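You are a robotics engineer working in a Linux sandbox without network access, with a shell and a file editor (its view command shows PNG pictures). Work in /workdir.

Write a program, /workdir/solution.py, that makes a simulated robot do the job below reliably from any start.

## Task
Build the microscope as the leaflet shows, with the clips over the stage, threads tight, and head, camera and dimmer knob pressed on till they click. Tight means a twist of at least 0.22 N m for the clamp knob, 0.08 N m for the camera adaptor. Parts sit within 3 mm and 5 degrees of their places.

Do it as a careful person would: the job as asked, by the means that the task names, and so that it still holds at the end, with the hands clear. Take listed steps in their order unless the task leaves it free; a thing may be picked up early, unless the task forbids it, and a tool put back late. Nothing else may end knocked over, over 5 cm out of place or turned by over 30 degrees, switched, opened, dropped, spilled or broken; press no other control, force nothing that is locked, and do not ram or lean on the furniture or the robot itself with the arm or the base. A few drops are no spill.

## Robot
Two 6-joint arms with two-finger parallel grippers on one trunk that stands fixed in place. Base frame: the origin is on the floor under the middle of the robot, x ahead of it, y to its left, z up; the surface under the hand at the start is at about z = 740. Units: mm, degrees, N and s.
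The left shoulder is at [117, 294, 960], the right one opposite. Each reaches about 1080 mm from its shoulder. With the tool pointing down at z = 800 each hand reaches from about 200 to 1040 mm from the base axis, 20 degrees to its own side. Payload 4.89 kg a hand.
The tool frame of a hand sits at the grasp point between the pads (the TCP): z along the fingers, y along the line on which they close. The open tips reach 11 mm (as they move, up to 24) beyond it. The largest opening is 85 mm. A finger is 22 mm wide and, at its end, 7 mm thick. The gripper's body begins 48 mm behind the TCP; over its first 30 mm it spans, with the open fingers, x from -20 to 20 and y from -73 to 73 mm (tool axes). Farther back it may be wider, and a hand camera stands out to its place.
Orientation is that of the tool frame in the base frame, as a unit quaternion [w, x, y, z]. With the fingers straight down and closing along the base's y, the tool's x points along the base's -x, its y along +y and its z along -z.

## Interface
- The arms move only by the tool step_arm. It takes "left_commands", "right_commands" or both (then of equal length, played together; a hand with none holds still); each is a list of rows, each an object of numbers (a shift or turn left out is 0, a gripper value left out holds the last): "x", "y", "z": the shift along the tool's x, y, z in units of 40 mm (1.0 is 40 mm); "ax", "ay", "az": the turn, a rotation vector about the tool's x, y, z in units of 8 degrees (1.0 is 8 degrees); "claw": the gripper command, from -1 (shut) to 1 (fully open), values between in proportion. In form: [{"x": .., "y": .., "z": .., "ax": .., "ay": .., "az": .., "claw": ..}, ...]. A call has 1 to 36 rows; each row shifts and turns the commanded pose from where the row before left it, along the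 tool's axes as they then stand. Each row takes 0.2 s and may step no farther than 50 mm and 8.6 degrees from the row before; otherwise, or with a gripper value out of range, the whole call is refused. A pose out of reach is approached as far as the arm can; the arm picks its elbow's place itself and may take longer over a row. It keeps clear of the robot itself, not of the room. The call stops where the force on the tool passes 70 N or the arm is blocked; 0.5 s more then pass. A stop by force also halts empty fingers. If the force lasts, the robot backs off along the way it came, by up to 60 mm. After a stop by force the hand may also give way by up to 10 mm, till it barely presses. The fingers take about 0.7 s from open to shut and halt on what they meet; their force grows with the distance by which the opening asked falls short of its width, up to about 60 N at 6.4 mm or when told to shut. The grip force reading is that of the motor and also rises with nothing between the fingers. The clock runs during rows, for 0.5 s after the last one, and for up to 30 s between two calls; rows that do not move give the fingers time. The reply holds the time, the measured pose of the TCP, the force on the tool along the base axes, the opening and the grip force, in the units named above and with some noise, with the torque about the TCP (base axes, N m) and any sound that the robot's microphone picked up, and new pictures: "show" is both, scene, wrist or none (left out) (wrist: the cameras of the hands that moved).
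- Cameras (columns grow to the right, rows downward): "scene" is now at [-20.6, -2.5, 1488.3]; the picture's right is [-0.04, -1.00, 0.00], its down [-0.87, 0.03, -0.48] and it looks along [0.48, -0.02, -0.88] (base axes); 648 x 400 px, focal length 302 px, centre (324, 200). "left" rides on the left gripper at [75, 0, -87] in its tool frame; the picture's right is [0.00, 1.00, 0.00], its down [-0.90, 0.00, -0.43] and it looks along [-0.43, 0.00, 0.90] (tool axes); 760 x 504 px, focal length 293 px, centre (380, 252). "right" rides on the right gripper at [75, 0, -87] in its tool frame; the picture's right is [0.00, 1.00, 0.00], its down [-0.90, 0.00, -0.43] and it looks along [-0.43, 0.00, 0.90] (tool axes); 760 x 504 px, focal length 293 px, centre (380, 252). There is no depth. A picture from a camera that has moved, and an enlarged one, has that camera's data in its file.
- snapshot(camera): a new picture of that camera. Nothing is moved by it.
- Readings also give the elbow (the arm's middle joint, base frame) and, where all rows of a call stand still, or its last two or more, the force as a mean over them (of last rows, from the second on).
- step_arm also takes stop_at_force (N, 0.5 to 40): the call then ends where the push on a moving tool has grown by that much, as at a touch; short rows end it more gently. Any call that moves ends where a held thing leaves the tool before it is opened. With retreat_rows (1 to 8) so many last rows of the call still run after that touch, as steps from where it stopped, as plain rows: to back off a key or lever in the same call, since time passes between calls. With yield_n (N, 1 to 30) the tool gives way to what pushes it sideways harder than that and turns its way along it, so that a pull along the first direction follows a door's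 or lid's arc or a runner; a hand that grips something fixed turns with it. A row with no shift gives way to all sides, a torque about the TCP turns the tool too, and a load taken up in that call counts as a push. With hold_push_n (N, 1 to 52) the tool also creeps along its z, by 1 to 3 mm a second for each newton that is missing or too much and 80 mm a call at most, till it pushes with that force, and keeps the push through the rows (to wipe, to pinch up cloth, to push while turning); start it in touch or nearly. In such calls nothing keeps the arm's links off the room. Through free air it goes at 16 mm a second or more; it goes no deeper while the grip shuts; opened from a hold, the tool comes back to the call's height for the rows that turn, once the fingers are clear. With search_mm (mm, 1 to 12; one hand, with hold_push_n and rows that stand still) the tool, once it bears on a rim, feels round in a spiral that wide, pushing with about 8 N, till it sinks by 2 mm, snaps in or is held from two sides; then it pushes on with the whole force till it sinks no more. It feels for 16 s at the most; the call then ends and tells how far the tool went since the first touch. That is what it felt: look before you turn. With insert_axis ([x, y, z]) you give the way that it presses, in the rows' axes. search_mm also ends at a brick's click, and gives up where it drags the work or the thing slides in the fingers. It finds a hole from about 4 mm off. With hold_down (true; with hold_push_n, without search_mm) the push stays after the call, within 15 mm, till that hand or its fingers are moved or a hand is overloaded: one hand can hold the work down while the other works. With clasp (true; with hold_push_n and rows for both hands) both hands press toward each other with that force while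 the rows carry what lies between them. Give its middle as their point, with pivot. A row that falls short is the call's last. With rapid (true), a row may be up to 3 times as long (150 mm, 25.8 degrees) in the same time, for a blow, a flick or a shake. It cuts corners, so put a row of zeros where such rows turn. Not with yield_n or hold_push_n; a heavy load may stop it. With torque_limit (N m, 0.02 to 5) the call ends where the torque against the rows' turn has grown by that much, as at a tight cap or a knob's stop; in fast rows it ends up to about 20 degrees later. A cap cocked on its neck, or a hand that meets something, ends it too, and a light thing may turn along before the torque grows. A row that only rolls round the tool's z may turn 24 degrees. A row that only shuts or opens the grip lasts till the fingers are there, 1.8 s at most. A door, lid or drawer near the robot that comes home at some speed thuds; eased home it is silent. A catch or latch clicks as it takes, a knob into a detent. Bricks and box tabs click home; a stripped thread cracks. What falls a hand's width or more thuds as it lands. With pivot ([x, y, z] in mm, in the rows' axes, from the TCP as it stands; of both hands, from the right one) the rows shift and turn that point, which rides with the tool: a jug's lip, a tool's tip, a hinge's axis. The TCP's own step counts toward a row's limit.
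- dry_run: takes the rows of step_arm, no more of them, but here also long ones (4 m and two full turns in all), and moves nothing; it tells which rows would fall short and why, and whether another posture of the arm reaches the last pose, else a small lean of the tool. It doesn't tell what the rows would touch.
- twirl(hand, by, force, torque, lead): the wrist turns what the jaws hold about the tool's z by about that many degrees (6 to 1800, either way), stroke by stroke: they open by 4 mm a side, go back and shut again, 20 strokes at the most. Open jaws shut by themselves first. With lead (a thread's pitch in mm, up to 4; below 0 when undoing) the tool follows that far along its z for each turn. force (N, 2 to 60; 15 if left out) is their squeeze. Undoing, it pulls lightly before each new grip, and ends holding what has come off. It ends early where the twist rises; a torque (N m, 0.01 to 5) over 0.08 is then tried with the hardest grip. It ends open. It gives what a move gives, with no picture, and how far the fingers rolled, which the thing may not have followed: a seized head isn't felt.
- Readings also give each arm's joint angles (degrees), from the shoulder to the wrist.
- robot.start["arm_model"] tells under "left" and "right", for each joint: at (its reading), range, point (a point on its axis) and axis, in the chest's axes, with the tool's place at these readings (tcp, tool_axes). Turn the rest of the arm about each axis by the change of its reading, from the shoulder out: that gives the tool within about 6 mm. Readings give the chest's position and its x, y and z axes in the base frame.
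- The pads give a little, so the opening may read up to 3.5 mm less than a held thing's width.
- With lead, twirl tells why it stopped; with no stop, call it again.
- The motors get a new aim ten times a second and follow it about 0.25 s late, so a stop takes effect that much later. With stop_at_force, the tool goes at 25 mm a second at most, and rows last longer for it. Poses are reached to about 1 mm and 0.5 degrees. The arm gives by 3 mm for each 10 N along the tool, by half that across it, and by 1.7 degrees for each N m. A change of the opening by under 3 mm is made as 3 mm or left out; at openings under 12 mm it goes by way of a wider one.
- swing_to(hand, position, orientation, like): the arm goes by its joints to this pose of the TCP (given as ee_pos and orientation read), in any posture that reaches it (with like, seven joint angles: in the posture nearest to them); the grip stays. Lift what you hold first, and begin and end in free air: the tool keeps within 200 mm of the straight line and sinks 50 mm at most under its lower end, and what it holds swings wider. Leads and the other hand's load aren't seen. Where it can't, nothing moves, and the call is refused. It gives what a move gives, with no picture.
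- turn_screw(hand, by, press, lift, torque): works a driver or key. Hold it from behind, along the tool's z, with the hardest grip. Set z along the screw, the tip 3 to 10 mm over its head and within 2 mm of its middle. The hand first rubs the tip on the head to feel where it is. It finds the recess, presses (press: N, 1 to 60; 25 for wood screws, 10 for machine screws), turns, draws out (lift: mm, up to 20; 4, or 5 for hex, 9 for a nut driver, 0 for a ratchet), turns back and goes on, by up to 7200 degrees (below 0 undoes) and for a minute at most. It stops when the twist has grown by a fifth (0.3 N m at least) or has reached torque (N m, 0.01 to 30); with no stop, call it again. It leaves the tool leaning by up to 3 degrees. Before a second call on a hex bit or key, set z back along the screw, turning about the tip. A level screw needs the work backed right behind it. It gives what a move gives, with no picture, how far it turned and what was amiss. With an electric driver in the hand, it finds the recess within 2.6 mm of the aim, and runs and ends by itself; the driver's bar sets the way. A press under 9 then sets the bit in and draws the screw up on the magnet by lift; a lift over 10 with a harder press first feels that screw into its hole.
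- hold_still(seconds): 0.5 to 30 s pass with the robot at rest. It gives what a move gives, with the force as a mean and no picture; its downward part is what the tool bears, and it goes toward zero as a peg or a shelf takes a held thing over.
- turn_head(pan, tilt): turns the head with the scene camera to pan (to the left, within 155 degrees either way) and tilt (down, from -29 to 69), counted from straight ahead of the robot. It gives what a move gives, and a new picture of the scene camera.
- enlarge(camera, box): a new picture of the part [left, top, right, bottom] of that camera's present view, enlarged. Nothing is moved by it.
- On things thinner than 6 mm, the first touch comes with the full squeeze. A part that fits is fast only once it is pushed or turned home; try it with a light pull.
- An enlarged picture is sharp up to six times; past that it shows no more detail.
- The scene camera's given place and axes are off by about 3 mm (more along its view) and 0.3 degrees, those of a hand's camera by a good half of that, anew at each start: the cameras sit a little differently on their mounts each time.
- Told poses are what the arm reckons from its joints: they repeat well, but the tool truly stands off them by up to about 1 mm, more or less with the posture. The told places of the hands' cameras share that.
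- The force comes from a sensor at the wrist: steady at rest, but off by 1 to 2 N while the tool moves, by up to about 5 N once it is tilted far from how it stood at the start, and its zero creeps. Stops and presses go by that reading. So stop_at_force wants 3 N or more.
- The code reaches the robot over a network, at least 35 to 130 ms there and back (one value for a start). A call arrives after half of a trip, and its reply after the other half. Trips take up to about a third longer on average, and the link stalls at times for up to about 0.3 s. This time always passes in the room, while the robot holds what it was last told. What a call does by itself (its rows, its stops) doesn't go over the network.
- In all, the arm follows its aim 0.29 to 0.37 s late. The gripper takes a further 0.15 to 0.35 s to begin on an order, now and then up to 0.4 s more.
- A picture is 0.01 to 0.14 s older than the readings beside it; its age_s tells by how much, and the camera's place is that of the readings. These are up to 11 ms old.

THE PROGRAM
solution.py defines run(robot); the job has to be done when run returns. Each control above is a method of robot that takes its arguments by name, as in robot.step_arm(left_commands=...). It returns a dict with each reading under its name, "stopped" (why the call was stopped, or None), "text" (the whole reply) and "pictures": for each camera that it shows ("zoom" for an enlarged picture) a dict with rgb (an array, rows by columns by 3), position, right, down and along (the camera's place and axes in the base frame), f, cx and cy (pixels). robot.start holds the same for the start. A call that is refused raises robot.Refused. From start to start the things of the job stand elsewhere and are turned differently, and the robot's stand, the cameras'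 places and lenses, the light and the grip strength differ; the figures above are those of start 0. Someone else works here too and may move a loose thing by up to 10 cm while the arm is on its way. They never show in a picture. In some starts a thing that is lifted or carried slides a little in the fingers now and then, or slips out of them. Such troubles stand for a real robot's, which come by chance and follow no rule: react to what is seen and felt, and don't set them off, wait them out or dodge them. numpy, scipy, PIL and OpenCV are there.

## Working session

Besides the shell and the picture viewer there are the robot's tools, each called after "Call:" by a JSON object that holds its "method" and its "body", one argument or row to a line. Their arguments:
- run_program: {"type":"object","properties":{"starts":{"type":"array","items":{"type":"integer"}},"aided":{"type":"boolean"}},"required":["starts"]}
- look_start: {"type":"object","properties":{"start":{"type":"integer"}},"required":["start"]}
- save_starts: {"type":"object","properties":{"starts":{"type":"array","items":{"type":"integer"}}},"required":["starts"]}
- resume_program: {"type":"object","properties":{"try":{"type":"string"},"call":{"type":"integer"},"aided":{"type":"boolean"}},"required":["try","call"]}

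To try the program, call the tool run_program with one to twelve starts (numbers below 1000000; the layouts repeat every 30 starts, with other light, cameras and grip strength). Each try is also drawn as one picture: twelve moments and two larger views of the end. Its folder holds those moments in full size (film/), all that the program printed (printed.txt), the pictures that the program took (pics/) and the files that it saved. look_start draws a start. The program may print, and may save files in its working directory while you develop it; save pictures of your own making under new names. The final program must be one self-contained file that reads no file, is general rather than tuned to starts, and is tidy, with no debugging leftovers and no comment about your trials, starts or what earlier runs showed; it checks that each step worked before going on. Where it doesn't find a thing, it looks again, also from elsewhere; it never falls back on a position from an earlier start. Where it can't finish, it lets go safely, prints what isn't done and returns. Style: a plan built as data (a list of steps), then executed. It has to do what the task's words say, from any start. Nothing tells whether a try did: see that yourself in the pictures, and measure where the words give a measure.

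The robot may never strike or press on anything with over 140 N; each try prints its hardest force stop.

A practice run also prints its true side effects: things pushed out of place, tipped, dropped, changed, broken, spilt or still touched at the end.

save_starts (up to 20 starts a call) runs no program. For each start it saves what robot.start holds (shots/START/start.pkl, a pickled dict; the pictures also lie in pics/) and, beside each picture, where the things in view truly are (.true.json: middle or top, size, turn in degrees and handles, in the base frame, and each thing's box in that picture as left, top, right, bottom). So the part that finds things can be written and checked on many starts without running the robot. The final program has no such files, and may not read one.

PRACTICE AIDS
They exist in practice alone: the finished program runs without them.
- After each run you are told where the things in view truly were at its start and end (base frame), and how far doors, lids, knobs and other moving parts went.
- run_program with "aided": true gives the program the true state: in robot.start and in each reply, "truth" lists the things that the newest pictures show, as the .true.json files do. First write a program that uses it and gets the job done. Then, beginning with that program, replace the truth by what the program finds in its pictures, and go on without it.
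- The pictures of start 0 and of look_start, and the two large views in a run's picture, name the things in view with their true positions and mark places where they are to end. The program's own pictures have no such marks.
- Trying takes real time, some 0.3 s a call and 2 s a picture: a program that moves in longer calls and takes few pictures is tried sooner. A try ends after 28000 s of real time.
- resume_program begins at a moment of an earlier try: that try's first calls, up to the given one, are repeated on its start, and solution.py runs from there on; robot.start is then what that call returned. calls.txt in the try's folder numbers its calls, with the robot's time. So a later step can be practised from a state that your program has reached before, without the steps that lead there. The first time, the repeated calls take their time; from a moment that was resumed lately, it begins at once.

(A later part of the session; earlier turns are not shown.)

```bash
cd /workdir; cat src/j_plan.py src/l_job.py
```

```text
# ---------------------------------------------------------------------------
# The plan: the leaflet's steps, in its order
# ---------------------------------------------------------------------------

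@dataclass(eq=False)
class Step:
    name: str
    onto: str               # the earlier step whose part takes this one
    seat: np.ndarray        # its pose in the finished microscope
    depth: float            # how far it goes on or in after the first touch
    part: str = ""
    axis: float = 0.0       # where along the part's x it is joined
    press: float = 0.0      # the height on it of the face that is pressed to send it home
    clicks: bool = False    # it clicks as it gets there
    torque: float = 0.0     # it has to be screwed this tight, N m
    swivels: bool = False   # it may go in any way round and be turned there
    slant: float = 50.0     # how far from upright the fingers may hold it

    def __post_init__(self):
        self.shape = KIT[self.part or self.name]


def make_plan():
    head = DECK + 126
    sides = tuple(zip(("left", "right"), CLIP_HOLES, TUBE_HOLES))
    return [
        Step("dimmer knob", "base", shift(*DIMMER_PIN, DECK), 10, press=15, clicks=True, slant=0),
        Step("stage plate", "base", shift(z=DECK - 3), 3, slant=30),
        *(Step(f"{side} stage clip", "base", shift(*hole, DECK - 14) @ turn(Z, heading(hole) + 180), 14,
               "stage clip", swivels=True, slant=60) for side, hole, _ in sides),
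        Step("long spacer", "base", shift(COLUMN, 0, DECK), 120, slant=60),
        Step("ring light", "base", shift(z=DECK + 40), 80, axis=COLUMN),
        Step("short spacer", "base", shift(COLUMN, 0, DECK + 68), 52),
        Step("focus arm", "base", shift(z=DECK + 84), 36, axis=COLUMN),
        Step("column washer", "base", shift(COLUMN, 0, DECK + 120), 20, slant=30),
        Step("clamp knob", "base", shift(COLUMN, 0, DECK + 128), 12, torque=0.22, slant=0),
        Step("zoom body", "focus arm", shift(z=DECK + 62), 30, slant=30),
        Step("head", "zoom body", shift(z=head), 10, press=40, clicks=True, slant=0),
        Step("camera adaptor", "head", shift(PHOTO_PORT, 0, head + 40), 8.5, torque=0.08, slant=0),
        Step("camera", "camera adaptor", shift(PHOTO_PORT, 0, head + 64), 10, press=36.1, clicks=True,
             slant=0),
        *(Step(f"{side} eye tube", "head", shift(*hole, head + 24), 16, "eye tube", slant=20)
          for side, _, hole in sides),
        *(Step(f"{side} eyepiece", f"{side} eye tube", shift(*hole, head + 47), 15, "eyepiece", slant=20)
          for side, _, hole in sides),
        *(Step(f"{side} eye cup", f"{side} eyepiece", shift(*hole, head + 75.4), 8.7, "eye cup", press=18, slant=20)
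          for side, _, hole in sides),
    ]


PLAN = make_plan()


# ---------------------------------------------------------------------------
# Doing the steps
# ---------------------------------------------------------------------------

SEATED = 2.3        # a part that is no higher than this above its seat sits in it,
ASKEW = 3.0         # unless it leans by more than this
PITCH = 1.25
CLICK = "snap"      # what the microphone calls it


def span_for(shape):
    return float(np.clip(2.2 * shape.radius + 50, 100, 200))


def on_the_table(part):
    """Where to look first for a part that has fallen."""
    return moved(part.T, (TABLE_TOP + 20 - part.middle[2]) * Z)


class Job(Scheme):
    def __init__(self, robot):
        super().__init__(robot)
        self.todo = list(PLAN)
        self.part = self.move = None        # the part at hand, and how it is being moved
        self.fast = False                   # it has been pressed home, or its thread is tight
        self.presses = 0
        self.falls = []                     # where parts have fallen
        self.doubts = []

    def note(self, *words, **things):
        pass

    # -- Looking

    def screens_for(self, place, part=None):
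        """The things that may hide some of a part, where it is or at another place."""
        return [body for body in self.others(part or place) if body.shape.spacing <= 3 and body.near(place, 60)]

    def restock(self, views=(), spurned=()):
        self.take_stock([step.shape.name for step in self.todo], views, spurned)

    def examine(self, part, views):
        """Add close pictures of a loose part to the views till they show just how it lies; False if they don't."""
        for count in (3, 2):
            views += self.look_round(part.middle, count, 150 + part.shape.radius, span_for(part.shape) + 50,
                                     eyes=[view.eye for view in views], part=part)
            seen = bool(views) and self.recognise(part, views)
            self.note("inspect", seen, views=views, bodies=[part])
            if seen:
                return True
        return False

    def inspect(self, step):
        """Choose a loose part for the step, and find out just how it lies."""
        for attempt in range(6):
            parts = [part for part in self.loose if part.shape is step.shape]
            if self.part not in parts:
                self.part = min(parts, key=lambda part: np.linalg.norm(part.middle - self.mouth(step)), default=None)
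            views = []
            if self.part is not None and self.examine(self.part, views):
                return
            if self.part is not None and attempt % 2 == 0 and self.seek(self.part):
                continue
            if self.part is None:
                self.part = Body(step.shape, self.base.T)
                self.loose.append(self.part)
            if attempt > 3 or not self.seek_aloft(self.part):
                self.restock(views)
        raise Missing(f"no {step.shape.name} is to be seen")

    def sight(self, arm, part, point):
        """Close pictures of a part at the microscope, which is first put where the arm's camera shows it."""
        views, span = [], span_for(part.shape) + 10
        for looker in [looker for looker in (arm, arm.other) if not looker.parked and looker.faces(point)]:
            close = looker.look(point, span + 10 * len(views))
            if views:
                views.append(self.line_up(close, [part], point))
                continue
            wide = looker.look((point + self.base.middle) / 2, 330)
            fit = self.track([wide], [part], self.base.middle, math.inf, 10.0, level(5, 2))
            if fit.support < FAINT and fit.count > 30:
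                raise Displaced("the microscope is no longer where it was")
            self.track([close], [part], point, 50, 4.0, level(1.2, 0.5))
            views.append(close)
        return views

    def see_load(self, arm, views):
        """Find how the part lies between the fingers; it may have slid."""
        held, tool, hold = arm.held, arm.tool, self.move.hold
        shape, screens, spin = held.shape, self.screens_for(held), np.eye(4)
        if hold.soft:
            shape = shape.squashed((arm.opening + 0.3) / hold.width)
            spin = inverse(held.T) @ frame(held.T[:3, 2], tool[:3, 1], held.T[:3, 3])
        pinch = apply(tool, (0, 0, tip_reach(arm.opening) - 5))
        down = -unit(Z - tool[2, 1] * tool[:3, 1])
        across = np.cross(down, tool[:3, 1])
        slides = np.array([moved(turned(held.T, turn(tool[:3, 1], tip), pinch), sunk * down + aside * across)
                           for tip in range(-24, 25, 6) for aside in range(-4, 5, 2) for sunk in range(-6, 19, 2)])
        search = Search(views, self.tops())
        search.assume(self.bodies)
        slides = [*slides[np.argsort(-search.marks(held.shape, slides)[0])[:5]],
                  *(moved(held.T, sunk * down) for sunk in range(0, 21, 4))]
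        shifts = np.array((1.0, 0.3 if hold.soft else 0.7, 1.2))
        roll = 3.0 if hold.across == ALL_ROUND and not hold.soft else 0.7
        kept = fit_edges(shape, held.T @ spin, views, screens, 3.0, slack(shifts, (0.5, 0.8, roll), tool))
        fits = [fit_edges(shape, T @ spin, views, screens, 3.0, slack(1.7 * shifts, (0.7, 3.0, roll), tool))
                for T in slides]
        slid = max(fits, key=lambda fit: fit.support)
        fit = slid if slid.support > (1.2 if len(views) > 1 else 1.6) * kept.support else kept
        self.note("load", [round(f.support, 2) for f in (kept, *fits)], fit.count, apply(fit.T, shape.middle) - held.middle, tool[:3, :3].T @ rotvec(fit.T @ inverse(held.T @ spin)), views=views, bodies=[Body(shape, fit.T), *screens], prior=held)
        if fit.support < 0.13 and fit.count > 60:
            raise Trouble(f"the {shape.name} doesn't show between the fingers")
        arm.load.T = inverse(tool) @ fit.T @ inverse(spin)

    def at_seat(self, step):
        """Whether the part at hand was last seen or left at its seat."""
        if self.part is None:
            return False
        return np.linalg.norm((apply(self.part.T, (step.axis, 0, 0)) - self.mouth(step))[:2]) < 25

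    def see_at_seat(self, step):
        """How high above its seat pictures show the part at hand; None if it isn't there."""
        if not self.at_seat(step):
            return None
        part, shape, joint = self.part, step.shape, (step.axis, 0, 0)
        arm = self.nearest_arm(part.middle) if self.move is None else self.move.arm
        for attempt in range(3):
            spin = turn(Z, heading(part.T[:3, 0]) - heading(self.seat(step)[:3, 0]))
            if attempt and not self.look_round(apply(self.seat(step), shape.middle), 1, 170 + shape.radius, 300, arm,
                                               [(arm.tool @ arm.camera.seat)[:3, 3]], part):
                break
            views = self.sight(arm, part, apply(self.seat(step) @ spin, shape.middle))
            if not views:
                continue
            seat = self.seat(step)
            seat = seat @ spin if step.swivels else min(shape.copies(seat), key=lambda T: gap(T, part.T)[1])
            screens, pivot = self.screens_for(Body(shape, seat), part), apply(seat, joint)
            fits = [fit_edges(shape, shift(z=height) @ seat, views, screens, 3.0,
                              slack((0.5, 0.5, 1.5), (0.7, 0.7, 5.0 if step.swivels else 1.5)), pivot=pivot)
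                    for height in np.linspace(0, step.depth, 2 + min(int(step.depth / 5), 6))]
            fit = max(fits, key=lambda fit: fit.support * (1.15 if fit is fits[0] else 1.0))
            leaning = max((fit_edges(shape, turned(fit.T, turn(axis, 4), pivot), views, screens, 3.0,
                                     slack((0.7, 0.7, 1.5), (2.0, 2.0, 1.5)), pivot=pivot) for axis in (X, Y, -X, -Y)),
                          key=lambda fit: fit.support)
            self.note("check", [round(f.support, 2) for f in fits], fit.count, apply(fit.T, joint) - pivot, rotvec(fit.T @ inverse(seat)), "lean", leaning.support, angle(leaning.T[:3, 2], Z), views=views, bodies=[Body(shape, fit.T), *screens])
            if leaning.support > max(1.2 * fit.support, 0.3) and fit.count > 40 and angle(leaning.T[:3, 2], Z) > ASKEW:
                part.T = leaning.T
            elif fit.support > 0.22 and fit.count > 40:
                yaw = turn(Z, heading(fit.T[:3, 0]) - heading(seat[:3, 0]))
                part.T = shift(z=apply(fit.T, joint)[2] - pivot[2]) @ turned(seat, yaw, pivot)
            else:
                continue
            search = Search(views, self.tops())
            search.assume(self.others(part))
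            height = apply(part.T, joint)[2] - pivot[2]
            self.note("colours", search.rate(part).merit, height)
            if height > -SEATED and search.rate(part).merit > Search.BELIED:
                return height
        part.T = on_the_table(part)
        return None

    def see_swivelled(self, step, part):
        """By how many degrees a part that sits in its hole points off its place; its far end tells."""
        shape, screens, views = part.shape, self.screens_for(part), []
        far_end = np.linalg.norm(shape.edges[:, :2], axis=1) > shape.radius / 3
        for _ in range(3):
            views += [self.line_up(view, [part], part.middle) for view in self.look_round(
                part.middle, 2, 200, 170, eyes=[view.eye for view in views], part=part)]
            if not views:
                break
            seat, search = self.seat(step), Search(views, self.tops())
            search.assume(self.others(part))
            spins = np.array([seat @ turn(Z, yaw) for yaw in range(0, 360, 3)])
            marks = search.marks(shape, spins)[0]
            peaks = np.flatnonzero(marks == ndimage.maximum_filter1d(marks, 9, mode="wrap"))
            fits = [fit_edges(shape, T, views, screens, 3.0, slack(0.5, (0.3, 0.3, 5.0)), pivot=seat[:3, 3]).T
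                    for T in (part.T, *spins[peaks[np.argsort(-marks[peaks])[:3]]])]
            supports = [support_for(Body(shape, T), views, screens, far_end) for T in fits]
            by = wrap(heading(fits[np.argmax(supports)][:3, 0]) - heading(seat[:3, 0]))
            self.note("review", np.round(supports, 2), by, views=views, bodies=[Body(shape, seat @ turn(Z, by))])
            if max(supports) > 0.28:
                part.T = seat @ turn(Z, by)
                return abs(by)
        raise Trouble(f"it doesn't show which way the {step.name} points")

    # -- Handling

    def take(self, move):
        arm, part, shape = move.arm, self.part, self.part.shape
        self.move = move
        self.note("move", move=move)
        arm.other.park()
        arm.travel(part.T @ move.grasp @ shift(z=-BACK), move.opening)
        view = arm.look(part.middle, span_for(shape))
        fit = fit_edges(shape, part.T, [view], self.screens_for(part), 2.5, slack(0.6, 0.7))
        self.note("hover", fit.support, fit.T[:3, 3] - part.T[:3, 3], gap(fit.T, part.T)[1], views=[view], bodies=[Body(shape, fit.T)])
        if fit.support < (0.12 if self.mishaps else 0.17) and fit.count > 40:
            raise Trouble(f"the {shape.name} is no longer where it was")
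        part.T = fit.T
        grasp = part.T @ move.grasp
        arm.ease(grasp @ shift(z=-28), 50)
        arm.ease(grasp, stop_at_force=8)
        if gap(arm.tool, grasp)[0] > 2.5:
            raise Hindered(f"the fingers met something on their way to the {shape.name}")
        width = arm.grip(move.hold.closed)
        self.note("grip", width, move.hold.width, arm.read("gripper_force"), arm.read("force"))
        if not move.hold.fits(width, arm.read("gripper_force")):
            arm.grip(move.opening)
            raise Trouble(f"the fingers did not close on the {shape.name} as expected")
        self.loose.remove(part)
        arm.load = Body(shape, inverse(arm.tool) @ part.T)
        arm.load.T[1, 3] -= apply(arm.load.T @ move.hold.at, (0, 0, (move.hold.low + move.hold.high) / 2))[1]

    def draw_out(self, by):
        """Lift the held part, unless it resists."""
        arm = self.move.arm
        if arm.slide(moved(arm.aim, by * Z), 25, stop_at_force=8)["stopped"]:
            arm.slide(arm.tool, 25)
            self.let_go()
            raise Trouble(f"the {self.part.shape.name} sticks where it is")

    def let_go(self):
        """Open the fingers a little and draw back; the part counts as loose again."""
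        arm = self.move.arm
        self.part.T, arm.load = arm.held.T, None
        self.loose.append(self.part)
        arm.grip(self.move.hold.opened(NARROW))
        arm.slide(arm.aim @ shift(z=-BACK), 60)

    def put_down(self, goal):
        arm = self.move.arm
        arm.travel(shift(z=HOVER) @ goal @ inverse(arm.load.T))
        if not arm.ease(shift(z=8) @ goal @ inverse(arm.load.T), 20, stop_at_force=4)["stopped"]:
            arm.ease(shift(z=-1.5) @ goal @ inverse(arm.load.T), 10, stop_at_force=4)
        self.let_go()

    def carry(self, goal):
        """Bring the load to a pose; it stays low, and rises beside the microscope, far from the table's edges."""
        arm = self.move.arm
        start, load = arm.aim, arm.held.middle
        spots = apply(self.base.T, [(x, y, 0) for x in (10, 50, 90) for y in (120, 150, 190, -120, -150, -190)])
        if goal[2, 3] > start[2, 3] + 70 and np.linalg.norm((spots - load)[:, :2], axis=1).min() > 40:
            stops = np.array([moved(start, (*(spot - load)[:2], rise)) for spot in spots for rise in (0, 25, 50)])
            way, rest = (np.linalg.norm((stops - T)[:, :2, 3], axis=1) for T in (start, goal))
            self.go_to_best(arm, stops[way < way.min() + 120], (way + rest + 2 * stops[:, 2, 3])[way < way.min() + 120])
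        arm.travel(goal)

    def insert(self, step, spin):
        """Bring the held part down into its seat, as far as a light push takes it; False if it stays out."""
        arm = self.move.arm

        def tool_at(height):
            return shift(z=height) @ self.seat(step) @ spin @ inverse(arm.load.T)

        def height():
            return float(apply(arm.held.T, (step.axis, 0, 0))[2] - self.seat(step)[2, 3])

        self.carry(tool_at(step.depth + HOVER))
        held, mouth = arm.held, self.mouth(step)
        stops = [tool_at(0) @ turn(Z, yaw) for yaw in range(0, 360, 60 if step.torque else 360)]
        marks = np.concatenate([held.skin[::len(held.shape.skin) // 16], np.tile(mouth + 3 * Z, (6, 1))])
        self.watch(arm, marks, [*stops, tool_at(0) @ shift(z=-BACK - 30)])
        views = self.sight(arm, held, (mouth + held.middle) / 2)
        if views:
            self.see_load(arm, views)
        if not arm.ease(tool_at(step.depth + 6), 25, stop_at_force=5)["stopped"]:
            arm.ease(tool_at(max(step.depth - 18, -1)), 10, stop_at_force=5)
        self.note("touch", height(), step.depth, arm.read("force"))
        entered = max(step.depth - SEATED, step.depth / 2)
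        enough = entered if step.clicks or step.torque else min(entered, SEATED)
        for width in (0, 3, 6) if height() < entered else (3, 6):
            if width:
                arm.play([], wait=3, hold_push_n=10, search_mm=width, insert_axis=[float(v) for v in -arm.tool[2, :3]])
                self.note("searched", height(), arm.read("force"))
            if height() < entered and not step.torque:
                arm.slide(moved(arm.aim, -(height() + 8) * Z), 25 if height() > 20 else 10, stop_at_force=14)
                self.note("down", height(), arm.read("force"))
            if height() < enough:
                return True
        arm.slide(moved(arm.aim, (step.depth + HOVER - height()) * Z), 30)
        return False

    def screw(self, step):
        """Turn the held part till the twist at the wrist is half as much again as its thread needs."""
        arm = self.move.arm
        for _ in range(3):
            reply = self.call("twirl", hand=arm.side, by=1260, force=25, torque=1.5 * step.torque, lead=PITCH)
            arm.aim = arm.tool
            self.note("twirl", arm.held.T[2, 3] - self.seat(step)[2, 3], arm.read("moment"))
            self.fast = "rose to the torque" in reply["text"]
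            if self.fast or "hold nothing" in reply["text"]:
                break

    def press(self, step):
        """Press the part home with the finger tips: a soft one lightly on its rim, others till they click."""
        opening, force, speeds, beyond = (0, 40, (8, 16, 25), 20) if step.clicks else (24, 5, (5,), self.presses - 0.4)
        arm, top = self.move.arm, apply(self.seat(step), (0, 0, step.press))
        above = frame(-Z, (self.move.goal @ self.move.grasp)[:3, 1], top + (step.depth + 4 + tip_reach(opening)) * Z)
        arm.travel(moved(above, 25 * Z))
        arm.grip(opening)
        self.presses += 1
        for speed in speeds:
            arm.ease(above, 40)
            arm.ease(moved(above, -(step.depth + 4 + beyond) * Z), speed, stop_at_force=force)
            self.note("pressed", arm.tool[2, 3] - tip_reach(opening) - top[2], self.sounds, arm.read("force"))
            if CLICK in self.sounds:
                break
        arm.slide(moved(above, 15 * Z), 50)
        arm.grip(WIDEST)

    def take_at_seat(self, step):
        for slant in sorted({min(step.slant, 15), step.slant}):
            move = Planner(self, self.part, [self.part.T], step.shape.copies(self.seat(step)), 2.0, slant).best()
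            if move is not None:
                return self.take(move)
        raise Trouble(f"there is no room to turn the {step.name}")

    def tighten(self, step, height):
        """Take a threaded part anew and screw it on; if it has bound too high, it is first turned back."""
        self.take_at_seat(step)
        if self.fast and height > SEATED:
            turns = max(step.depth - height, 1) / PITCH
            self.call("twirl", hand=self.move.arm.side, by=-360 * turns, force=25, lead=-PITCH)
        self.screw(step)
        self.let_go()

    def swivel(self, step):
        """Turn a part in its hole till it points as it should."""
        self.take_at_seat(step)
        self.draw_out(2.5)
        arm, seat = self.move.arm, self.seat(step)
        by = wrap(heading(seat[:3, 0]) - heading(arm.held.T[:3, 0]))
        arcs = [np.array([turned(arm.aim, turn(Z, yaw), seat[:3, 3])
                          for yaw in np.linspace(0, way, 2 + int(abs(way) / 6))])
                for way in (by, by - math.copysign(360, by))]
        rooms = [np.minimum(hand_room(arc, arm.opening, self.bodies), arm.elbow_room(arc, self.bodies)) for arc in arcs]
        costs = [np.abs(np.diff(arm.joints(arc), axis=0)).sum() + 1e3 * (room < 0).sum()
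                 for arc, room in zip(arcs, rooms)]
        arm.play(arcs[np.argmin(costs)][1:])
        arm.slide(moved(arm.aim, -8 * Z), 10, stop_at_force=8)
        self.let_go()

    def bring(self, step, height=None):
        """Take the part at hand (from so high in its seat) and put it in, or else down where it can be taken better."""
        move, seat = self.plan_move(step, self.part), self.seat(step)
        self.take(move)
        self.draw_out(30 if height is None else step.depth + HOVER - height)
        self.fast, self.presses, self.sounds = False, 0, ""
        if gap(move.goal, seat)[0] > 1:
            self.put_down(move.goal)
            return
        if not any(self.insert(step, inverse(seat) @ move.goal) for _ in range(2)):
            raise Trouble(f"the {step.name} would not go in")
        if step.torque:
            self.screw(step)
        self.let_go()

    def make_room(self):
        """Put a neighbour of the part at hand aside; False if there is none that can be moved."""
        gaps = {other: other.distance(self.part.skin).min() for other in without(self.loose, [self.part])}
        for other in sorted(gaps, key=gaps.get):
            move = gaps[other] < 40 and self.examine(other, []) and self.plan_aside(other)
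            if move:
                self.part = other
                self.take(move)
                self.draw_out(30)
                self.put_down(move.goal)
                return True
        return False

    # -- Working through the plan

    def advance(self, step):
        """Look how far the step has got, and do what comes next; True if nothing is left to do."""
        height = self.see_at_seat(step)
        if height is None:
            self.inspect(step)
            self.bring(step)
            return False
        self.fast |= step.clicks and CLICK in self.sounds
        entered = height < step.depth - SEATED
        sits = height < SEATED and angle(self.part.T[:3, 2], Z) < ASKEW
        if entered and step.press and self.presses < 3 and not (sits and (self.fast or not step.clicks)):
            self.press(step)
        elif entered and step.torque and not (sits and self.fast):
            self.tighten(step, height)
        elif not sits:
            self.bring(step, height)
        elif step.swivels and self.see_swivelled(step, self.part) > 2.5:
            self.swivel(step)
        else:
            return True
        return False

    def recover(self, step, troubles):
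        """Get the hands empty and clear after the last of the troubles, and avoid the same move from now on."""
        trouble, move = troubles[-1], self.move
        self.note("TROUBLE", trouble)
        if move is not None:
            self.mishaps += [(move.arm, T @ move.grasp) for T in (move.start, move.goal)]
        for arm in self.arms:
            if arm.load is not None and isinstance(trouble, Dropped):
                self.let_go()
                self.part.T = on_the_table(self.part)
                self.falls.append(self.part.middle)
            elif arm.load is None and arm.room(arm.aim[None])[0] < 15:
                arm.slide(arm.aim @ shift(z=-BACK), 50)
        if isinstance(trouble, Displaced):
            self.find_microscope()
        if move is not None and move.arm.load is not None:
            self.put_down(move.start)
        again = sum(type(earlier) is type(trouble) for earlier in troubles) % 2 == 0
        if again and isinstance(trouble, Hindered) and not self.at_seat(step):
            self.restock()
        if again and isinstance(trouble, Cramped) and not self.make_room():
            self.restock(spurned=[self.part])

    def do(self, step, part=None):
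        self.part, self.move, self.mishaps = part, None, []
        self.fast, self.presses, self.sounds = False, 0, ""
        troubles, handled = [], 0
        for _ in range(20):
            try:
                if len(troubles) > handled:
                    handled = len(troubles)
                    self.recover(step, troubles)
                if self.advance(step):
                    break
            except Exception as trouble:
                if isinstance(trouble, Missing) and any(isinstance(earlier, Missing) for earlier in troubles):
                    raise
                troubles.append(trouble)
        else:
            raise Trouble(troubles[-1] if troubles else f"the {step.name} doesn't come to sit as it should")
        if step.clicks and not self.fast:
            self.doubts.append(f"the {step.name} was pressed hard and looks home, but no click was heard")
        self.part.T[2, 3] = self.seat(step)[2, 3]
        self.loose.remove(self.part)
        self.built[step.name] = self.part

    def prepare(self):
        for attempt in range(3):
            try:
                self.find_base()
                self.calibrate()
                self.restock()
                return
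            except Trouble as trouble:
                self.note("prepare", trouble)
                if attempt == 2:
                    raise

    def review(self):
        """After a fall near them, and at the end, turn back the parts that have been knocked round."""
        falls, self.falls = self.falls, []
        for step in [step for step in PLAN if step.swivels and step.name in self.built]:
            part = self.built[step.name]
            if not self.todo or any(np.linalg.norm((fall - part.middle)[:2]) < 150 for fall in falls):
                try:
                    if self.see_swivelled(step, part) > 3.5:
                        self.loose.append(self.built.pop(step.name))
                        self.do(step, part)
                except Trouble as trouble:
                    self.withdraw()
                    self.doubts.append(f"the {step.name} may have been knocked round, and {trouble}")

    def work(self):
        while self.todo:
            self.do(self.todo[0])
            self.todo.pop(0)
            self.review()

    def withdraw(self):
        """Leave nothing in the hands, and the hands clear of the bench."""
        for arm in self.arms:
            with suppress(Trouble):
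                if arm.load is not None:
                    self.put_down(self.move.start)
            with suppress(Trouble):
                if arm.load is not None:
                    arm.slide(moved(arm.aim, (TABLE_TOP - arm.held.bounds[0][2]) * Z), 25, stop_at_force=4)
                    self.let_go()
        for arm in self.arms:
            with suppress(Trouble):
                arm.park()


def run(robot):
    job = Job(robot)
    try:
        job.prepare()
        job.work()
    except Exception as trouble:
        job.note("TROUBLE", trouble)
        print(f"Stopped: {trouble}. Not done: {', '.join(step.name for step in job.todo)}.")
    else:
        print("The microscope is built.")
    job.withdraw()
    for doubt in job.doubts:
        print(f"Not certain: {doubt}.")
```

```bash
cd /workdir; cat src/g_motion.py
```

```text
# ---------------------------------------------------------------------------
# Moving the arms
# ---------------------------------------------------------------------------

ROW_SHIFT, ROW_TURN, MOST_ROWS = 47.0, 8.2, 36
SAFE_HEIGHT = 860.0     # above any loose part, wherever it has been moved


class Trouble(Exception):
    """Something did not go as planned; the message says what."""


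class Dropped(Trouble):
    """The hand has lost what it held."""


class Hindered(Trouble):
    """The fingers have met something that wasn't known to be there."""


class Cramped(Trouble):
    """The fingers have no room round a part."""


class Missing(Trouble):
    """A part doesn't show anywhere on the bench."""


class Displaced(Trouble):
    """The microscope doesn't show where it stood."""


def pointing(yaw, lean=0.0, position=(0, 0, 0)):
    """A tool pose with the fingers down, leaning toward where its camera looks."""
    return frame(-Z, bearing(yaw + 90), position) @ turn(Y, -lean)


def line(A, B):
    return lambda fractions: between(A, B, fractions)


def row_lengths(poses):
    """The steps between poses, in rows at full speed."""
    shifts = np.linalg.norm(np.diff(poses[:, :3, 3], axis=0), axis=1)
    turns = np.linalg.norm(rotvec(poses[:-1, :3, :3].transpose(0, 2, 1) @ poses[1:, :3, :3]), axis=1)
    return np.maximum(shifts / ROW_SHIFT, turns / ROW_TURN) + 1e-6


def sampled(leg):
    """Fractions along a leg of a way, close enough together to check it."""
    return np.linspace(0, 1, 3 + math.ceil(4 * row_lengths(leg(np.linspace(0, 1, 9))).sum()))


def paced(leg, fractions, room):
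    """The poses of a leg's rows: slow near things and at both ends."""
    lengths = row_lengths(leg(fractions))
    gone = np.cumsum(lengths) - lengths / 2
    speed = np.clip(ndimage.minimum_filter1d(room, 7)[1:] / 35, 0.25, 1.0)
    speed = np.minimum(speed, 0.3 + 0.6 * np.minimum(gone, lengths.sum() - gone))
    time = np.concatenate([[0], np.cumsum(lengths / speed)])
    return list(leg(np.interp(np.linspace(0, time[-1], math.ceil(time[-1]) + 1)[1:], time, fractions)))


def hand_room(poses, opening, bodies, load=None, far=35.0):
    """How far the gripper and its load are from the bodies at each pose."""
    points, radii = hand_skin(round(opening))
    if load is not None:
        points, radii = np.concatenate([points, load.skin]), np.concatenate([radii, np.zeros(len(load.shape.skin))])
    return clearance_at(poses, points, radii, bodies, far)


class Arm:
    def __init__(self, rig, side, chain):
        self.rig, self.side, self.chain = rig, side, chain
        self.sign = 1 if side == "left" else -1
        self.aim = self.tool
        self.parking = pointing(0, 0, (340, 300 * self.sign, 1300))
        self.load = None        # the held part and its pose in the tool's frame
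        picture = rig.state["pictures"][side]
        self.camera = Camera(side, picture, inverse(self.tool))

    def read(self, key):
        return np.array(self.rig.state[f"{self.side}_{key}"], float)

    @property
    def tool(self):
        return pose(Rotation.from_quat(np.roll(self.read("orientation"), -1)).as_matrix(), self.read("ee_pos"))

    @property
    def opening(self):
        return float(np.clip(self.read("opening"), 0, WIDEST))

    @property
    def other(self):
        return next(arm for arm in self.rig.arms if arm is not self)

    @property
    def parked(self):
        return gap(self.aim, self.parking)[0] < 5

    @property
    def held(self):
        return Body(self.load.shape, self.tool @ self.load.T)

    def bodies(self, at=None):
        """Its links and fingers, as they are or with the tool at a pose."""
        if at is not None:
            return self.chain.bodies(self.joints(at[None])[0]) + hand_parts(self.opening, at)
        return self.chain.bodies(self.read("joint angles")[self.chain.moving]) + hand_parts(self.opening, self.tool)

    def joints(self, poses):
        return self.chain.solve(poses)[0]

    def elbow_room(self, poses, bodies, far=35.0, alone=False):
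        """How far the arm is from the things, the other arm and itself at each pose; -99 where out of reach."""
        q, reached = self.chain.solve(poses)
        room = np.full(len(poses), -99.0)
        if reached.any():
            poses, balls = poses[reached], self.chain.balls(q[reached])
            other, moving = self.other.bodies(self.other.parking if alone else None), self.chain.ball_joints > 0
            room[reached] = np.minimum.reduce([
                clearance(balls[:, moving], (self.chain.ball_radii + self.chain.berths)[moving], bodies, far),
                clearance(balls[:, moving], self.chain.ball_radii[moving] + 10, [*other, *self.rig.stand], far),
                clearance(apply(poses, HAND_BALLS[:, :3]), HAND_BALLS[:, 3] + 10, other, far),
                self.chain.self_clearance(balls, poses) - 15])
        return room

    def room(self, poses, opening=None):
        """How far hand, arm and load are from everything else at each pose."""
        room = self.elbow_room(poses, self.rig.bodies)
        some = room > -99
        if some.any():
            opening, bodies = self.opening if opening is None else opening, [*self.rig.bodies, *self.rig.stand]
            room[some] = np.minimum(room[some], hand_room(poses[some], opening, bodies, self.load))
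        return room

    def play(self, poses, opening=None, wait=0, **options):
        """Send the tool through poses, one a row; then wait so many rows."""
        rows = []
        for T in poses:
            step = inverse(self.aim) @ T
            rows.append(dict(zip(("x", "y", "z", "ax", "ay", "az"),
                                 map(float, [*step[:3, 3] / 40, *rotvec(step) / 8]))))
            self.aim = T
        rows += [{} for _ in range(wait)]
        if opening is not None:
            rows[0]["claw"] = float(np.clip(2 * opening / WIDEST - 1, -1, 1))
        held = self.opening
        for first in range(0, len(rows), MOST_ROWS):
            reply = self.rig.call("step_arm", **{f"{self.side}_commands": rows[first:first + MOST_ROWS]}, **options)
            if reply["stopped"]:
                break
        off, askew = gap(self.tool, self.aim)
        if reply["stopped"] or "hold_push_n" in options or off > 1.5 or askew > 1:
            self.aim = self.tool if askew > 1 else pose(self.aim[:3, :3], self.tool[:3, 3])
        if self.load is not None and opening is None and (
                self.opening < max(held - 2.5, 0.4) or "left the tool" in str(reply["stopped"])):
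            raise Dropped(f"the {self.load.shape.name} slipped out of the {self.side} hand")
        return reply

    def slide(self, goal, speed=50.0, **options):
        """Go straight to a pose at so many mm a second."""
        shifts, turns = gap(self.aim, goal)
        count = max(1, math.ceil(max(shifts / min(0.2 * speed, ROW_SHIFT), turns / min(0.1 * speed, ROW_TURN))))
        return self.play(between(self.aim, goal, np.arange(1, count + 1) / count), **options)

    def ease(self, goal, speed=25.0, **options):
        """Slide on to a pose, making up for what the tool now lags behind its aim."""
        return self.slide(self.aim @ inverse(self.tool) @ goal, speed, **options)

    def grip(self, opening):
        if self.play([], opening, wait=3)["stopped"] and abs(self.opening - opening) > 3.5:
            self.play([], opening, wait=3)
        return self.opening

    def _swing(self, A, B):
        q = self.joints(np.array([A, B]))
        return lambda fractions: self.chain.forward(q[0] + np.asarray(fractions)[:, None] * (q[1] - q[0]))

    def _detours(self, start, goal):
        """Stops to try on the way: none, then ever higher above both ends, then to any side as well."""
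        low = self.load is not None or np.linalg.norm(start[:2, 3] - goal[:2, 3]) < 60
        if low or min(start[2, 3], goal[2, 3]) > SAFE_HEIGHT:
            yield start, goal
        top = max(start[2, 3], goal[2, 3], 0 if low else SAFE_HEIGHT)
        for rise in (0, 25, 60, 110, 170, 240, 320):
            yield tuple(moved(T, (top + rise - T[2, 3]) * Z) for T in (start, goal))
        for _ in range(25):
            A, B = (self._way_out(T) for T in (start, goal))
            via = between(start, goal, [RNG.uniform()])[0]
            place = (*via[:2, 3] + RNG.normal(0, 100, 2), top + RNG.uniform(0, 200))
            yield A, pointing(heading(-via[:3, 0]), 0, place), B

    def _way_out(self, T):
        """A pose some way off T, up or back and to any side, that has room on the straight way there."""
        ways = RNG.uniform(30, 150) * unit(Z - RNG.integers(3, size=(4, 1)) * T[:3, 2] + RNG.normal(0, 0.8, (4, 3)))
        room = self.room(np.array([moved(T, share * way) for way in ways for share in (0.3, 0.6, 1.0)]))
        return moved(T, ways[room.reshape(4, 3).min(1).argmax()])

    def route(self, goal, opening=None, margins=(18, 9, 3)):
        """The rows' poses of a clear way to goal, or None. Near its ends it may pass as close as they are."""
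        ends = np.array([self.aim, goal])
        opening = max(self.opening, opening or 0.0)
        room_at_ends = self.room(ends, opening)
        if room_at_ends[1] < 0:
            return None
        for margin, stops in ((margin, stops) for margin in margins for stops in self._detours(*ends)):
            legs = [(line(ends[0], stops[0]), 0.05), *((self._swing(*pair), 0.25) for pair in zip(stops, stops[1:])),
                    (line(stops[-1], goal), 0.05)]
            rows = {}
            for k in sorted(range(len(legs)), key=lambda k: -legs[k][1]):
                leg, widening = legs[k]
                fractions = sampled(leg)
                poses = leg(fractions)
                room = self.room(poses, opening)
                away = np.linalg.norm(poses[:, None, :3, 3] - ends[:, :3, 3], axis=2) + 60 * np.linalg.norm(
                    poses[:, None, :3, :3] - ends[:, :3, :3], axis=(2, 3))
                needed = (np.minimum(0.7 * room_at_ends, room_at_ends - 1) + widening * away).min(1)
                if (room < np.minimum(margin, needed)).any():
                    break
                rows[k] = paced(leg, fractions, room) if max(gap(poses[0], poses[-1])) > 0.05 else []
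            else:
                return [T for k in sorted(rows) for T in rows[k]] or [goal]
        return None

    def follow(self, rows, opening=None):
        """Go along a route; False if there is none."""
        if rows is None:
            return False
        reply = self.play(rows, opening)
        if reply["stopped"] or gap(self.tool, rows[-1])[0] > 20:
            raise Trouble(f"the {self.side} hand was held up on its way")
        if gap(self.tool, rows[-1])[0] > 2:
            self.ease(rows[-1])
        return True

    def travel(self, goal, opening=None):
        """Go to a pose by a clear way; the other hand parks if it is in the way."""
        other = self.other
        if self.follow(self.route(goal, opening, (18,)), opening):
            return
        if not other.parked and other.load is None:
            other.follow(other.route(other.parking))
        if not self.follow(self.route(goal, opening), opening):
            raise Trouble(f"there is no clear way for the {self.side} hand")

    def park(self):
        if not self.parked:
            self.travel(self.parking)

    def facing(self, point, yaw, lean, distance, row=0.36):
        """The tool pose at which the camera has the point so far off, and so far down its picture."""
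        T = pointing(yaw, lean)
        lens = T @ self.camera.seat
        ray = lens[:3, :3] @ unit([0, (row - 0.5) * self.camera.size[1], self.camera.f])
        return moved(T, point - distance * ray - lens[:3, 3])

    def faces(self, point):
        """Whether the point lies in its camera's picture."""
        seen = apply(inverse(self.tool @ self.camera.seat), point)
        return bool((self.camera.f * np.abs(seen[:2]) < seen[2] * self.camera.size / 2).all())

    def look(self, point, span):
        return self.rig.picture(self.camera, self.tool, point, span)


class Rig:
    """The robot with its arms and cameras; bodies are the things that it keeps clear of."""
    bodies = ()

    def __init__(self, robot):
        self.robot, self.state, self.sounds = robot, dict(robot.start), ""
        chest = pose(np.array(self.state["chest axes"]).T, self.state["chest position"])
        self.stand = [Body(STAND, chest)]
        self.arms = [Arm(self, side, Chain(self.state["arm_model"][side], chest)) for side in ("left", "right")]
        self.head = Camera("scene", self.state["pictures"]["scene"], np.eye(4))

    def call(self, control, **arguments):
        try:
            reply = getattr(self.robot, control)(**arguments)
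        except self.robot.Refused as refusal:
            raise Trouble(f"the robot refused: {refusal}") from refusal
        self.state.update(reply)
        self.sounds += str(reply.get("heard") or "")
        return reply

    def face(self, point):
        """Turn the head to a point, and give the picture."""
        way = point - self.head.seat[:3, 3]
        picture = self.call("turn_head", pan=heading(way), tilt=min(angle(way, Z) - 90, 68.0))["pictures"]["scene"]
        self.head.seat = camera_pose(picture)
        return View(picture, self.head, self.screens())

    def screens(self):
        return [body for arm in self.arms for body in arm.bodies()]

    def picture(self, camera, carrier, point, span):
        """An enlarged picture, span mm high, round a point."""
        seen = apply(inverse(carrier @ camera.seat), point)
        size = camera.size
        half = size * np.clip(camera.f * span / max(seen[2], 1) / size[1], 1 / 6, 1) / 2
        middle = np.clip(size / 2 + camera.f * seen[:2] / max(seen[2], 1), half, size - half)
        box = [float(v) for v in (*(middle - half), *(middle + half))]
        return View(self.call("enlarge", camera=camera.name, box=box)["pictures"]["zoom"], camera, self.screens())
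```

```bash
cd /workdir; cat src/c_kit.py src/k_job.py; cat dev/v.py dev/tx.sh dev/lg.sh; ls runs | tail -12; ls runs/021_start71 | head -30
```

```text
# ---------------------------------------------------------------------------
# The kit. Each part stands on z = 0 as it does in the finished microscope;
# x runs from the stage to the column, y to the left.
# ---------------------------------------------------------------------------

SIDEWAYS = turn(X, 90)      # takes a solid's z to -y
DECK = 22.0                 # the top of the base plate
COLUMN = 95.0               # from the optical axis to the column
CLIP_HOLES = ((25.0, 50.0), (25.0, -50.0))
DIMMER_PIN = (-55.0, -50.0)
TUBE_HOLES = ((-16.0, 34.0), (-16.0, -34.0))
PHOTO_PORT = 21.7           # from the optical axis to the head's threaded stud


def sleeve(height, material, x=0.0):
    return block((34, 34), 0, height, material, 2.5, 2, shift(x), hole=22.6, chamfer=1.2)


def rack(name, size, height, radius, depth):
    return Shape(name, [block(size, 0, height, GREY, 3, 1),
                        *(bore(radius, height - depth, height, BLACK, shift(0, y), 0.6) for y in (30, -30))],
                 180, tips=False)


def make_kit():
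    shapes = [
        Shape("base", [
            block((210, 150), 0, DECK, WHITE, 6.5, 0, shift(25)),
            block((22, 22), DECK - 1, DECK + 120, STEEL, 1, 1, shift(COLUMN)),
            disc(4, DECK + 119, DECK + 140, STEEL, 0.8, shift(COLUMN)),
            disc(3, DECK - 1, DECK + 10, STEEL, 0.6, shift(*DIMMER_PIN)),
            bore(28.5, DECK - 3, DECK, WHITE),
            *(bore(3.2, DECK - 15, DECK, BLACK, shift(*hole)) for hole in CLIP_HOLES)], spacing=3, tips=False),
        Shape("dimmer knob", [lathe(
            (0, 10, BLACK), (3.1, 10), (3.1, 0), (9.5, 0), (10, 0.5), (10, 14.3), (9.3, 15),
            (8.1, 15, YELLOW), (0, 15))], 0),
        Shape("stage plate", [disc(28, 0, 12, BLACK, 0.7)], 0, flips=True),
        Shape("stage clip", [
            lathe((0, 0, STEEL), (2.1, 0), (3, 0.9), (3, 14), (6.5, 14), (7, 14.5), (7, 26.2), (7.2, 26.3),
                  (7.2, 35.3), (6.4, 36), (0, 36)),
            block((36, 8.6), 23.1, 24.3, STEEL, at=shift(22))], spacing=1.5),
        Shape("long spacer", [sleeve(40, BLACK)], 90, flips=True),
        Shape("ring light", [
            lathe((18.3, 0, WHITE), (28.7, 0), (28.7, 3.8, BLACK), (28.7, 11.2), (27.9, 12), (19.1, 12),
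                  (18.3, 11.2)),
            block((56, 22), 0, 12, BLACK, 1, 1, shift(52)), sleeve(28, BLACK, COLUMN)]),
        Shape("short spacer", [sleeve(16, BLUE)], 90, flips=True),
        Shape("focus arm", [
            block((54.4, 54.4), 0, 20, WHITE, 5.5, 2.5, hole=40.6, chamfer=1.2),
            block((58, 28), 0, 20, WHITE, 2, 2, shift(52.5)), sleeve(36, WHITE, COLUMN),
            *(disc(12.2, 16, 28, BLACK, 1, shift(COLUMN, 0, 18) @ turn(X, side)) for side in (90, -90))]),
        Shape("column washer", [lathe(
            (5.4, 0, BRASS), (15.3, 0), (15.9, 0.6), (15.9, 7.4), (15.3, 8), (5.4, 8), (4.4, 7), (4.4, 1))],
              0, flips=True),
        Shape("clamp knob", [lathe(
            (0, 15, RED), (4.25, 15), (4.25, 1.2), (5.4, 0), (16.6, 0), (17.15, 0.5), (17.15, 19.5), (16.6, 20),
            (0, 20))], 0),
        Shape("zoom body", [
            disc(17, 0, 12, STEEL, 1), block((40, 40), 11.8, 43, BLACK, 2, 1.5),
            block((54, 54), 42, 74, WHITE, 5, 3.5, hole=30.6, floor=61), disc(13, 60, 61.4, GLASS),
            disc(12.3, 26, 38, ORANGE, 1, shift(0, 0, 58) @ SIDEWAYS)]),
        Shape("head", [
            block((30, 30), 0, 11, STEEL, 2, 1), block((44, 40), 10, 40, WHITE, 4, 2, shift(18.7)),
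            block((36.4, 105), 10, 40, WHITE, 5, 2, shift(-15.8)),
            disc(5.9, 39.5, 48.5, STEEL, 0.8, shift(PHOTO_PORT)),
            *(bore(11.25, 22, 40, WHITE, shift(*hole), 0.8, GLASS) for hole in TUBE_HOLES)]),
        Shape("camera adaptor", [lathe(
            (0, 12, STEEL), (6, 12), (6, 0.8), (6.8, 0), (13.5, 0), (14, 0.5), (14, 23.5), (13.5, 24),
            (8, 24, BLACK), (8, 33), (7, 34), (5, 34, GLASS), (0, 34))], 0),
        Shape("camera", [lathe(
            (0, 12, BLUE), (8.25, 12), (8.25, 0), (17.3, 0), (18, 0.7), (18, 24, BLACK), (18, 29, BLUE),
            (18, 34.6), (16.5, 36.1), (12, 36.1, BLACK), (0, 36.1))], 0),
        Shape("eye tube", [lathe(
            (0, 0, STEEL), (10, 0), (11, 1), (11, 16), (13.3, 16), (14, 16.7), (14, 20, BLACK),
            (14, 29.5, STEEL), (14, 37.4), (13.4, 38), (10.3, 38), (9.3, 37), (9.3, 22.5),
            (8, 22.5, GLASS), (0, 22.5))], 0),
        Shape("eyepiece", [lathe(
            (0, 0, STEEL), (8, 0), (9, 1), (9, 15, BLACK), (12, 15), (13, 16), (13, 19, WHITE),
            (13, 21, BLACK), (13, 36.1), (12, 37.1), (9, 37.1, GLASS), (0, 37.1))], 0),
        Shape("eye cup", [lathe(
            (13.35, 0, GREY), (16.4, 0), (16.4, 8), (17.5, 8.1), (17.5, 17.4), (16.9, 18), (12.5, 18), (10.5, 16),
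            (10.5, 8.7), (13.35, 8.7))], 0),
        rack("clip rack", (26, 90), 16, 3.35, 15),
        rack("tube rack", (35, 101), 6, 11.5, 4),
        rack("eyepiece rack", (31, 101), 6, 9.5, 4),
        Shape("head rack", [block((48, 48), 0, 14, GREY, 3, 1, hole=31, floor=3)], 90, tips=False),
        Shape("scrap tray", [Solid([(-36.5, 0, RED), (7, 0), (7, 20), (4.5, 20), (4.5, 2), (-36.5, 2)], (41.5, 36.5))],
              180, spacing=3, tips=False),
        Shape("mat", [block((550, 630), 0, 10, MAT, 2)], 180, spacing=12),
        Shape("table", [block((830, 1360), -30, 0, TABLE)], spacing=40),
        Shape("unseen parts", [block((830, 1360), 0, 90, OTHER)], spacing=200),
        Shape("wall", [block((2000, 200), 0, 700, OTHER, at=shift(y=100))], spacing=400),
        Shape("leaflet", [block((305, 430), -4, 0, OTHER, at=turn(Y, -58) @ shift(152.5)),
                          block((70, 430), 0, 110, OTHER, at=shift(125)),
                          block((260, 432), 0, 3, OTHER, at=shift(128))], spacing=12),
    ]
    return {shape.name: shape for shape in shapes}


KIT = make_kit()


# ---------------------------------------------------------------------------
# Deciding on the next move
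# ---------------------------------------------------------------------------

SEATS = {"base": np.eye(4), **{step.name: step.seat for step in PLAN}}
AWKWARD = 20.0      # the cost of a Move beyond which a detour is looked for
HOVER = 22.0        # how far above its first touch a part is looked at


class Scheme(Bench):
    def seat(self, step):
        """Where the step's part belongs, going by the part that takes it."""
        return upright(self.built[step.onto].T @ inverse(SEATS[step.onto]) @ step.seat)

    def mouth(self, step):
        """Where the step's part first meets the part that takes it."""
        return apply(self.seat(step), (step.axis, 0, step.depth))

    def free_spots(self, part):
        """Three places on the mat that have room round them and are easy to reach."""
        steps = np.arange(-255, 256, 15.0)
        points = apply(self.furniture[0].T, [(x, y, 10) for x in steps[2:-2] for y in steps])
        things = [body for body in self.others(part) if body.shape.materials[0] not in (MAT, TABLE)]
        room = np.minimum(clearance(points[:, None] + 12 * Z, 0.0, things, 90.0) - part.shape.radius,
                          clearance(points[:, None] + 120 * Z, 0.0, things, 190.0) - 100)
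        handy = (560, np.clip(part.middle[1], -150, 150), TABLE_TOP)
        worth = room - 200 * (room < 15) - 0.15 * np.linalg.norm(points - handy, axis=1)
        spots = []
        for _ in range(3):
            spots.append(points[np.argmax(worth)])
            worth[np.linalg.norm(points - spots[-1], axis=1) < 100] -= 999
        return spots

    def stations(self, part, tilt, spots, height=0.0):
        """Poses with a given tilt in which the part may be put down, to be taken anew."""
        tilt = moved(tilt, -apply(tilt, part.shape.middle))
        tilt = moved(tilt, (height - apply(tilt, part.shape.corners)[:, 2].min()) * Z)
        return np.array([shift(*spot) @ turn(Z, yaw) @ tilt for spot in spots for yaw in range(0, 360, 30)])

    def _advance(self, step, part, starts, spots):
        """The best Move from one of the starts to the seat, or else to an upright stand on the mat."""
        seat, rise = self.seat(step), step.depth + HOVER
        choices = [(0.0, step.shape.copies(seat), rise, step.slant)]
        if step.swivels and abs(starts[0][2, 2]) < 0.99:
            choices.append((3.0, [seat @ turn(Z, yaw) for yaw in range(0, 360, 15)], rise, step.slant))
        if step.shape.stands and starts[0][2, 2] < 0.99:
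            choices.append((4.0, self.stations(part, np.eye(4), spots), HOVER, STEEPEST))
        best = None
        for extra, *goals in choices:
            if best is None or best.cost > 8 + extra:
                move = Planner(self, part, starts, *goals).best()
                if move is not None and move.cost + extra < (math.inf if best is None else best.cost):
                    best, move.cost = move, move.cost + extra
        return best

    def _relay(self, step, part, spots, rest, limit):
        """A Move that lays the part down so that it goes on from there for less than limit, or None."""
        stations = self.stations(part, rest, spots)
        left = np.arange(len(stations))
        tilted = angle(rest[2, :3], part.T[2, :3])
        ways_down = [(rest, 0.0), (rest, 3.0)] + [(part.T, 1.0), (part.T, 6.0)] * (3 < tilted < 45)
        for _ in range(4):
            onward = self._advance(step, part, stations[left], spots)
            if onward is None or onward.cost > limit:
                return None
            k = np.argmin([sum(gap(T, onward.start)) for T in stations])
            for tilt, height in ways_down:
                move = Planner(self, part, [part.T], self.stations(part, tilt, spots, height)[k:k + 1], HOVER).best()
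                if move is not None:
                    return move
            left = [i for i in left if gap(stations[i], onward.start)[1] > 40]
        return None

    def plan_aside(self, part):
        """A Move that puts a part down elsewhere, tilted as it is; or None."""
        spots = [spot for spot in self.free_spots(part) if np.linalg.norm((spot - part.middle)[:2]) > 45]
        return Planner(self, part, [part.T], self.stations(part, part.T, spots, 1.0), HOVER).best()

    def plan_move(self, step, part):
        """The next Move that brings a part toward its seat; it may first have to be laid down more handily."""
        spots = self.free_spots(part)
        direct = self._advance(step, part, [part.T], spots)
        if direct is not None and direct.cost < AWKWARD:
            return direct
        for rest in part.shape.rests_near(part.T):
            move = self._relay(step, part, spots, rest, math.inf if direct is None else direct.cost - 4) or direct
            if move is not None:
                return move
        move = self.plan_aside(part)
        if move is None:
            raise Cramped(f"there is no room to take the {part.shape.name}")
        return move
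# dev/v.py RUN n n n ... -> tmp/a.png
import sys,glob,cv2,numpy as np,os
ims=[];run=None
for a in sys.argv[1:]:
    if '_start' in a: run=a
    else: ims+=[cv2.imread(f) for f in sorted(glob.glob(f'/workdir/runs/{run}/n{int(a):03d}_*.jpg'))]
w=int(os.environ.get('W',506));cols=int(os.environ.get('C',3))
ims=[cv2.resize(i,(w,w*504//760),interpolation=cv2.INTER_AREA) for i in ims]
while len(ims)%cols: ims.append(ims[0]*0)
cv2.imwrite('/workdir/tmp/a.png',np.vstack([np.hstack(ims[i:i+cols]) for i in range(0,len(ims),cols)]))
#!/bin/bash
# dev/tx.sh RUN side from to
awk -v a=$3 -v b=$4 '/^#[0-9]+ /{n=substr($1,2)+0} n>=a&&n<=b' runs/$1/texts.txt | grep -v "^chest\|^head pan\|_elbow\|joints allow\|^$([ $2 = left ] && echo right || echo left)_\|joint angles" | cut -c1-420 | tr '\n' ' ' | sed -E "s/ #/\n#/g; s/$2_//g"; echo
#!/bin/bash
# dev/lg.sh RUN [from [to]]
sed -E 's/stopped in row ([0-9]+) \([a-z]+ hand\): the force on the tool changed by as much as was asked[^|]*\|.*(heard: .*)?/touch@\1/; s/(left|right) joints allow a turn about the tool.s z of: \[[^]]*\]( \/ )?//; s/  +/ /g' runs/$1/log.txt | grep -v '^ *\(File\|~\|\^\|Traceback\|self\.\|try\|job\.\|raise\)' | cut -c1-${W:-260} | sed -n "${2:-1},${3:-\$}p"
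019_start35
019_start42
019_start44
019_start7
020_start65
020_start78
021_start70
021_start71
021_start73
021_start75
021_start76
021_start79
calls.txt
film
film.png
log.txt
n001.pkl
n001_0.jpg
n001_1.jpg
n001_2.jpg
n002.pkl
n002_0.jpg
n003.pkl
n003_0.jpg
n003_1.jpg
n004.pkl
n004_0.jpg
n004_1.jpg
n005.pkl
n005_0.jpg
n005_1.jpg
n006.pkl
n006_0.jpg
n006_1.jpg
n006_2.jpg
n007.pkl
n007_0.jpg
n008.pkl
n008_0.jpg
n009.pkl
n009_0.jpg
n010.pkl
```

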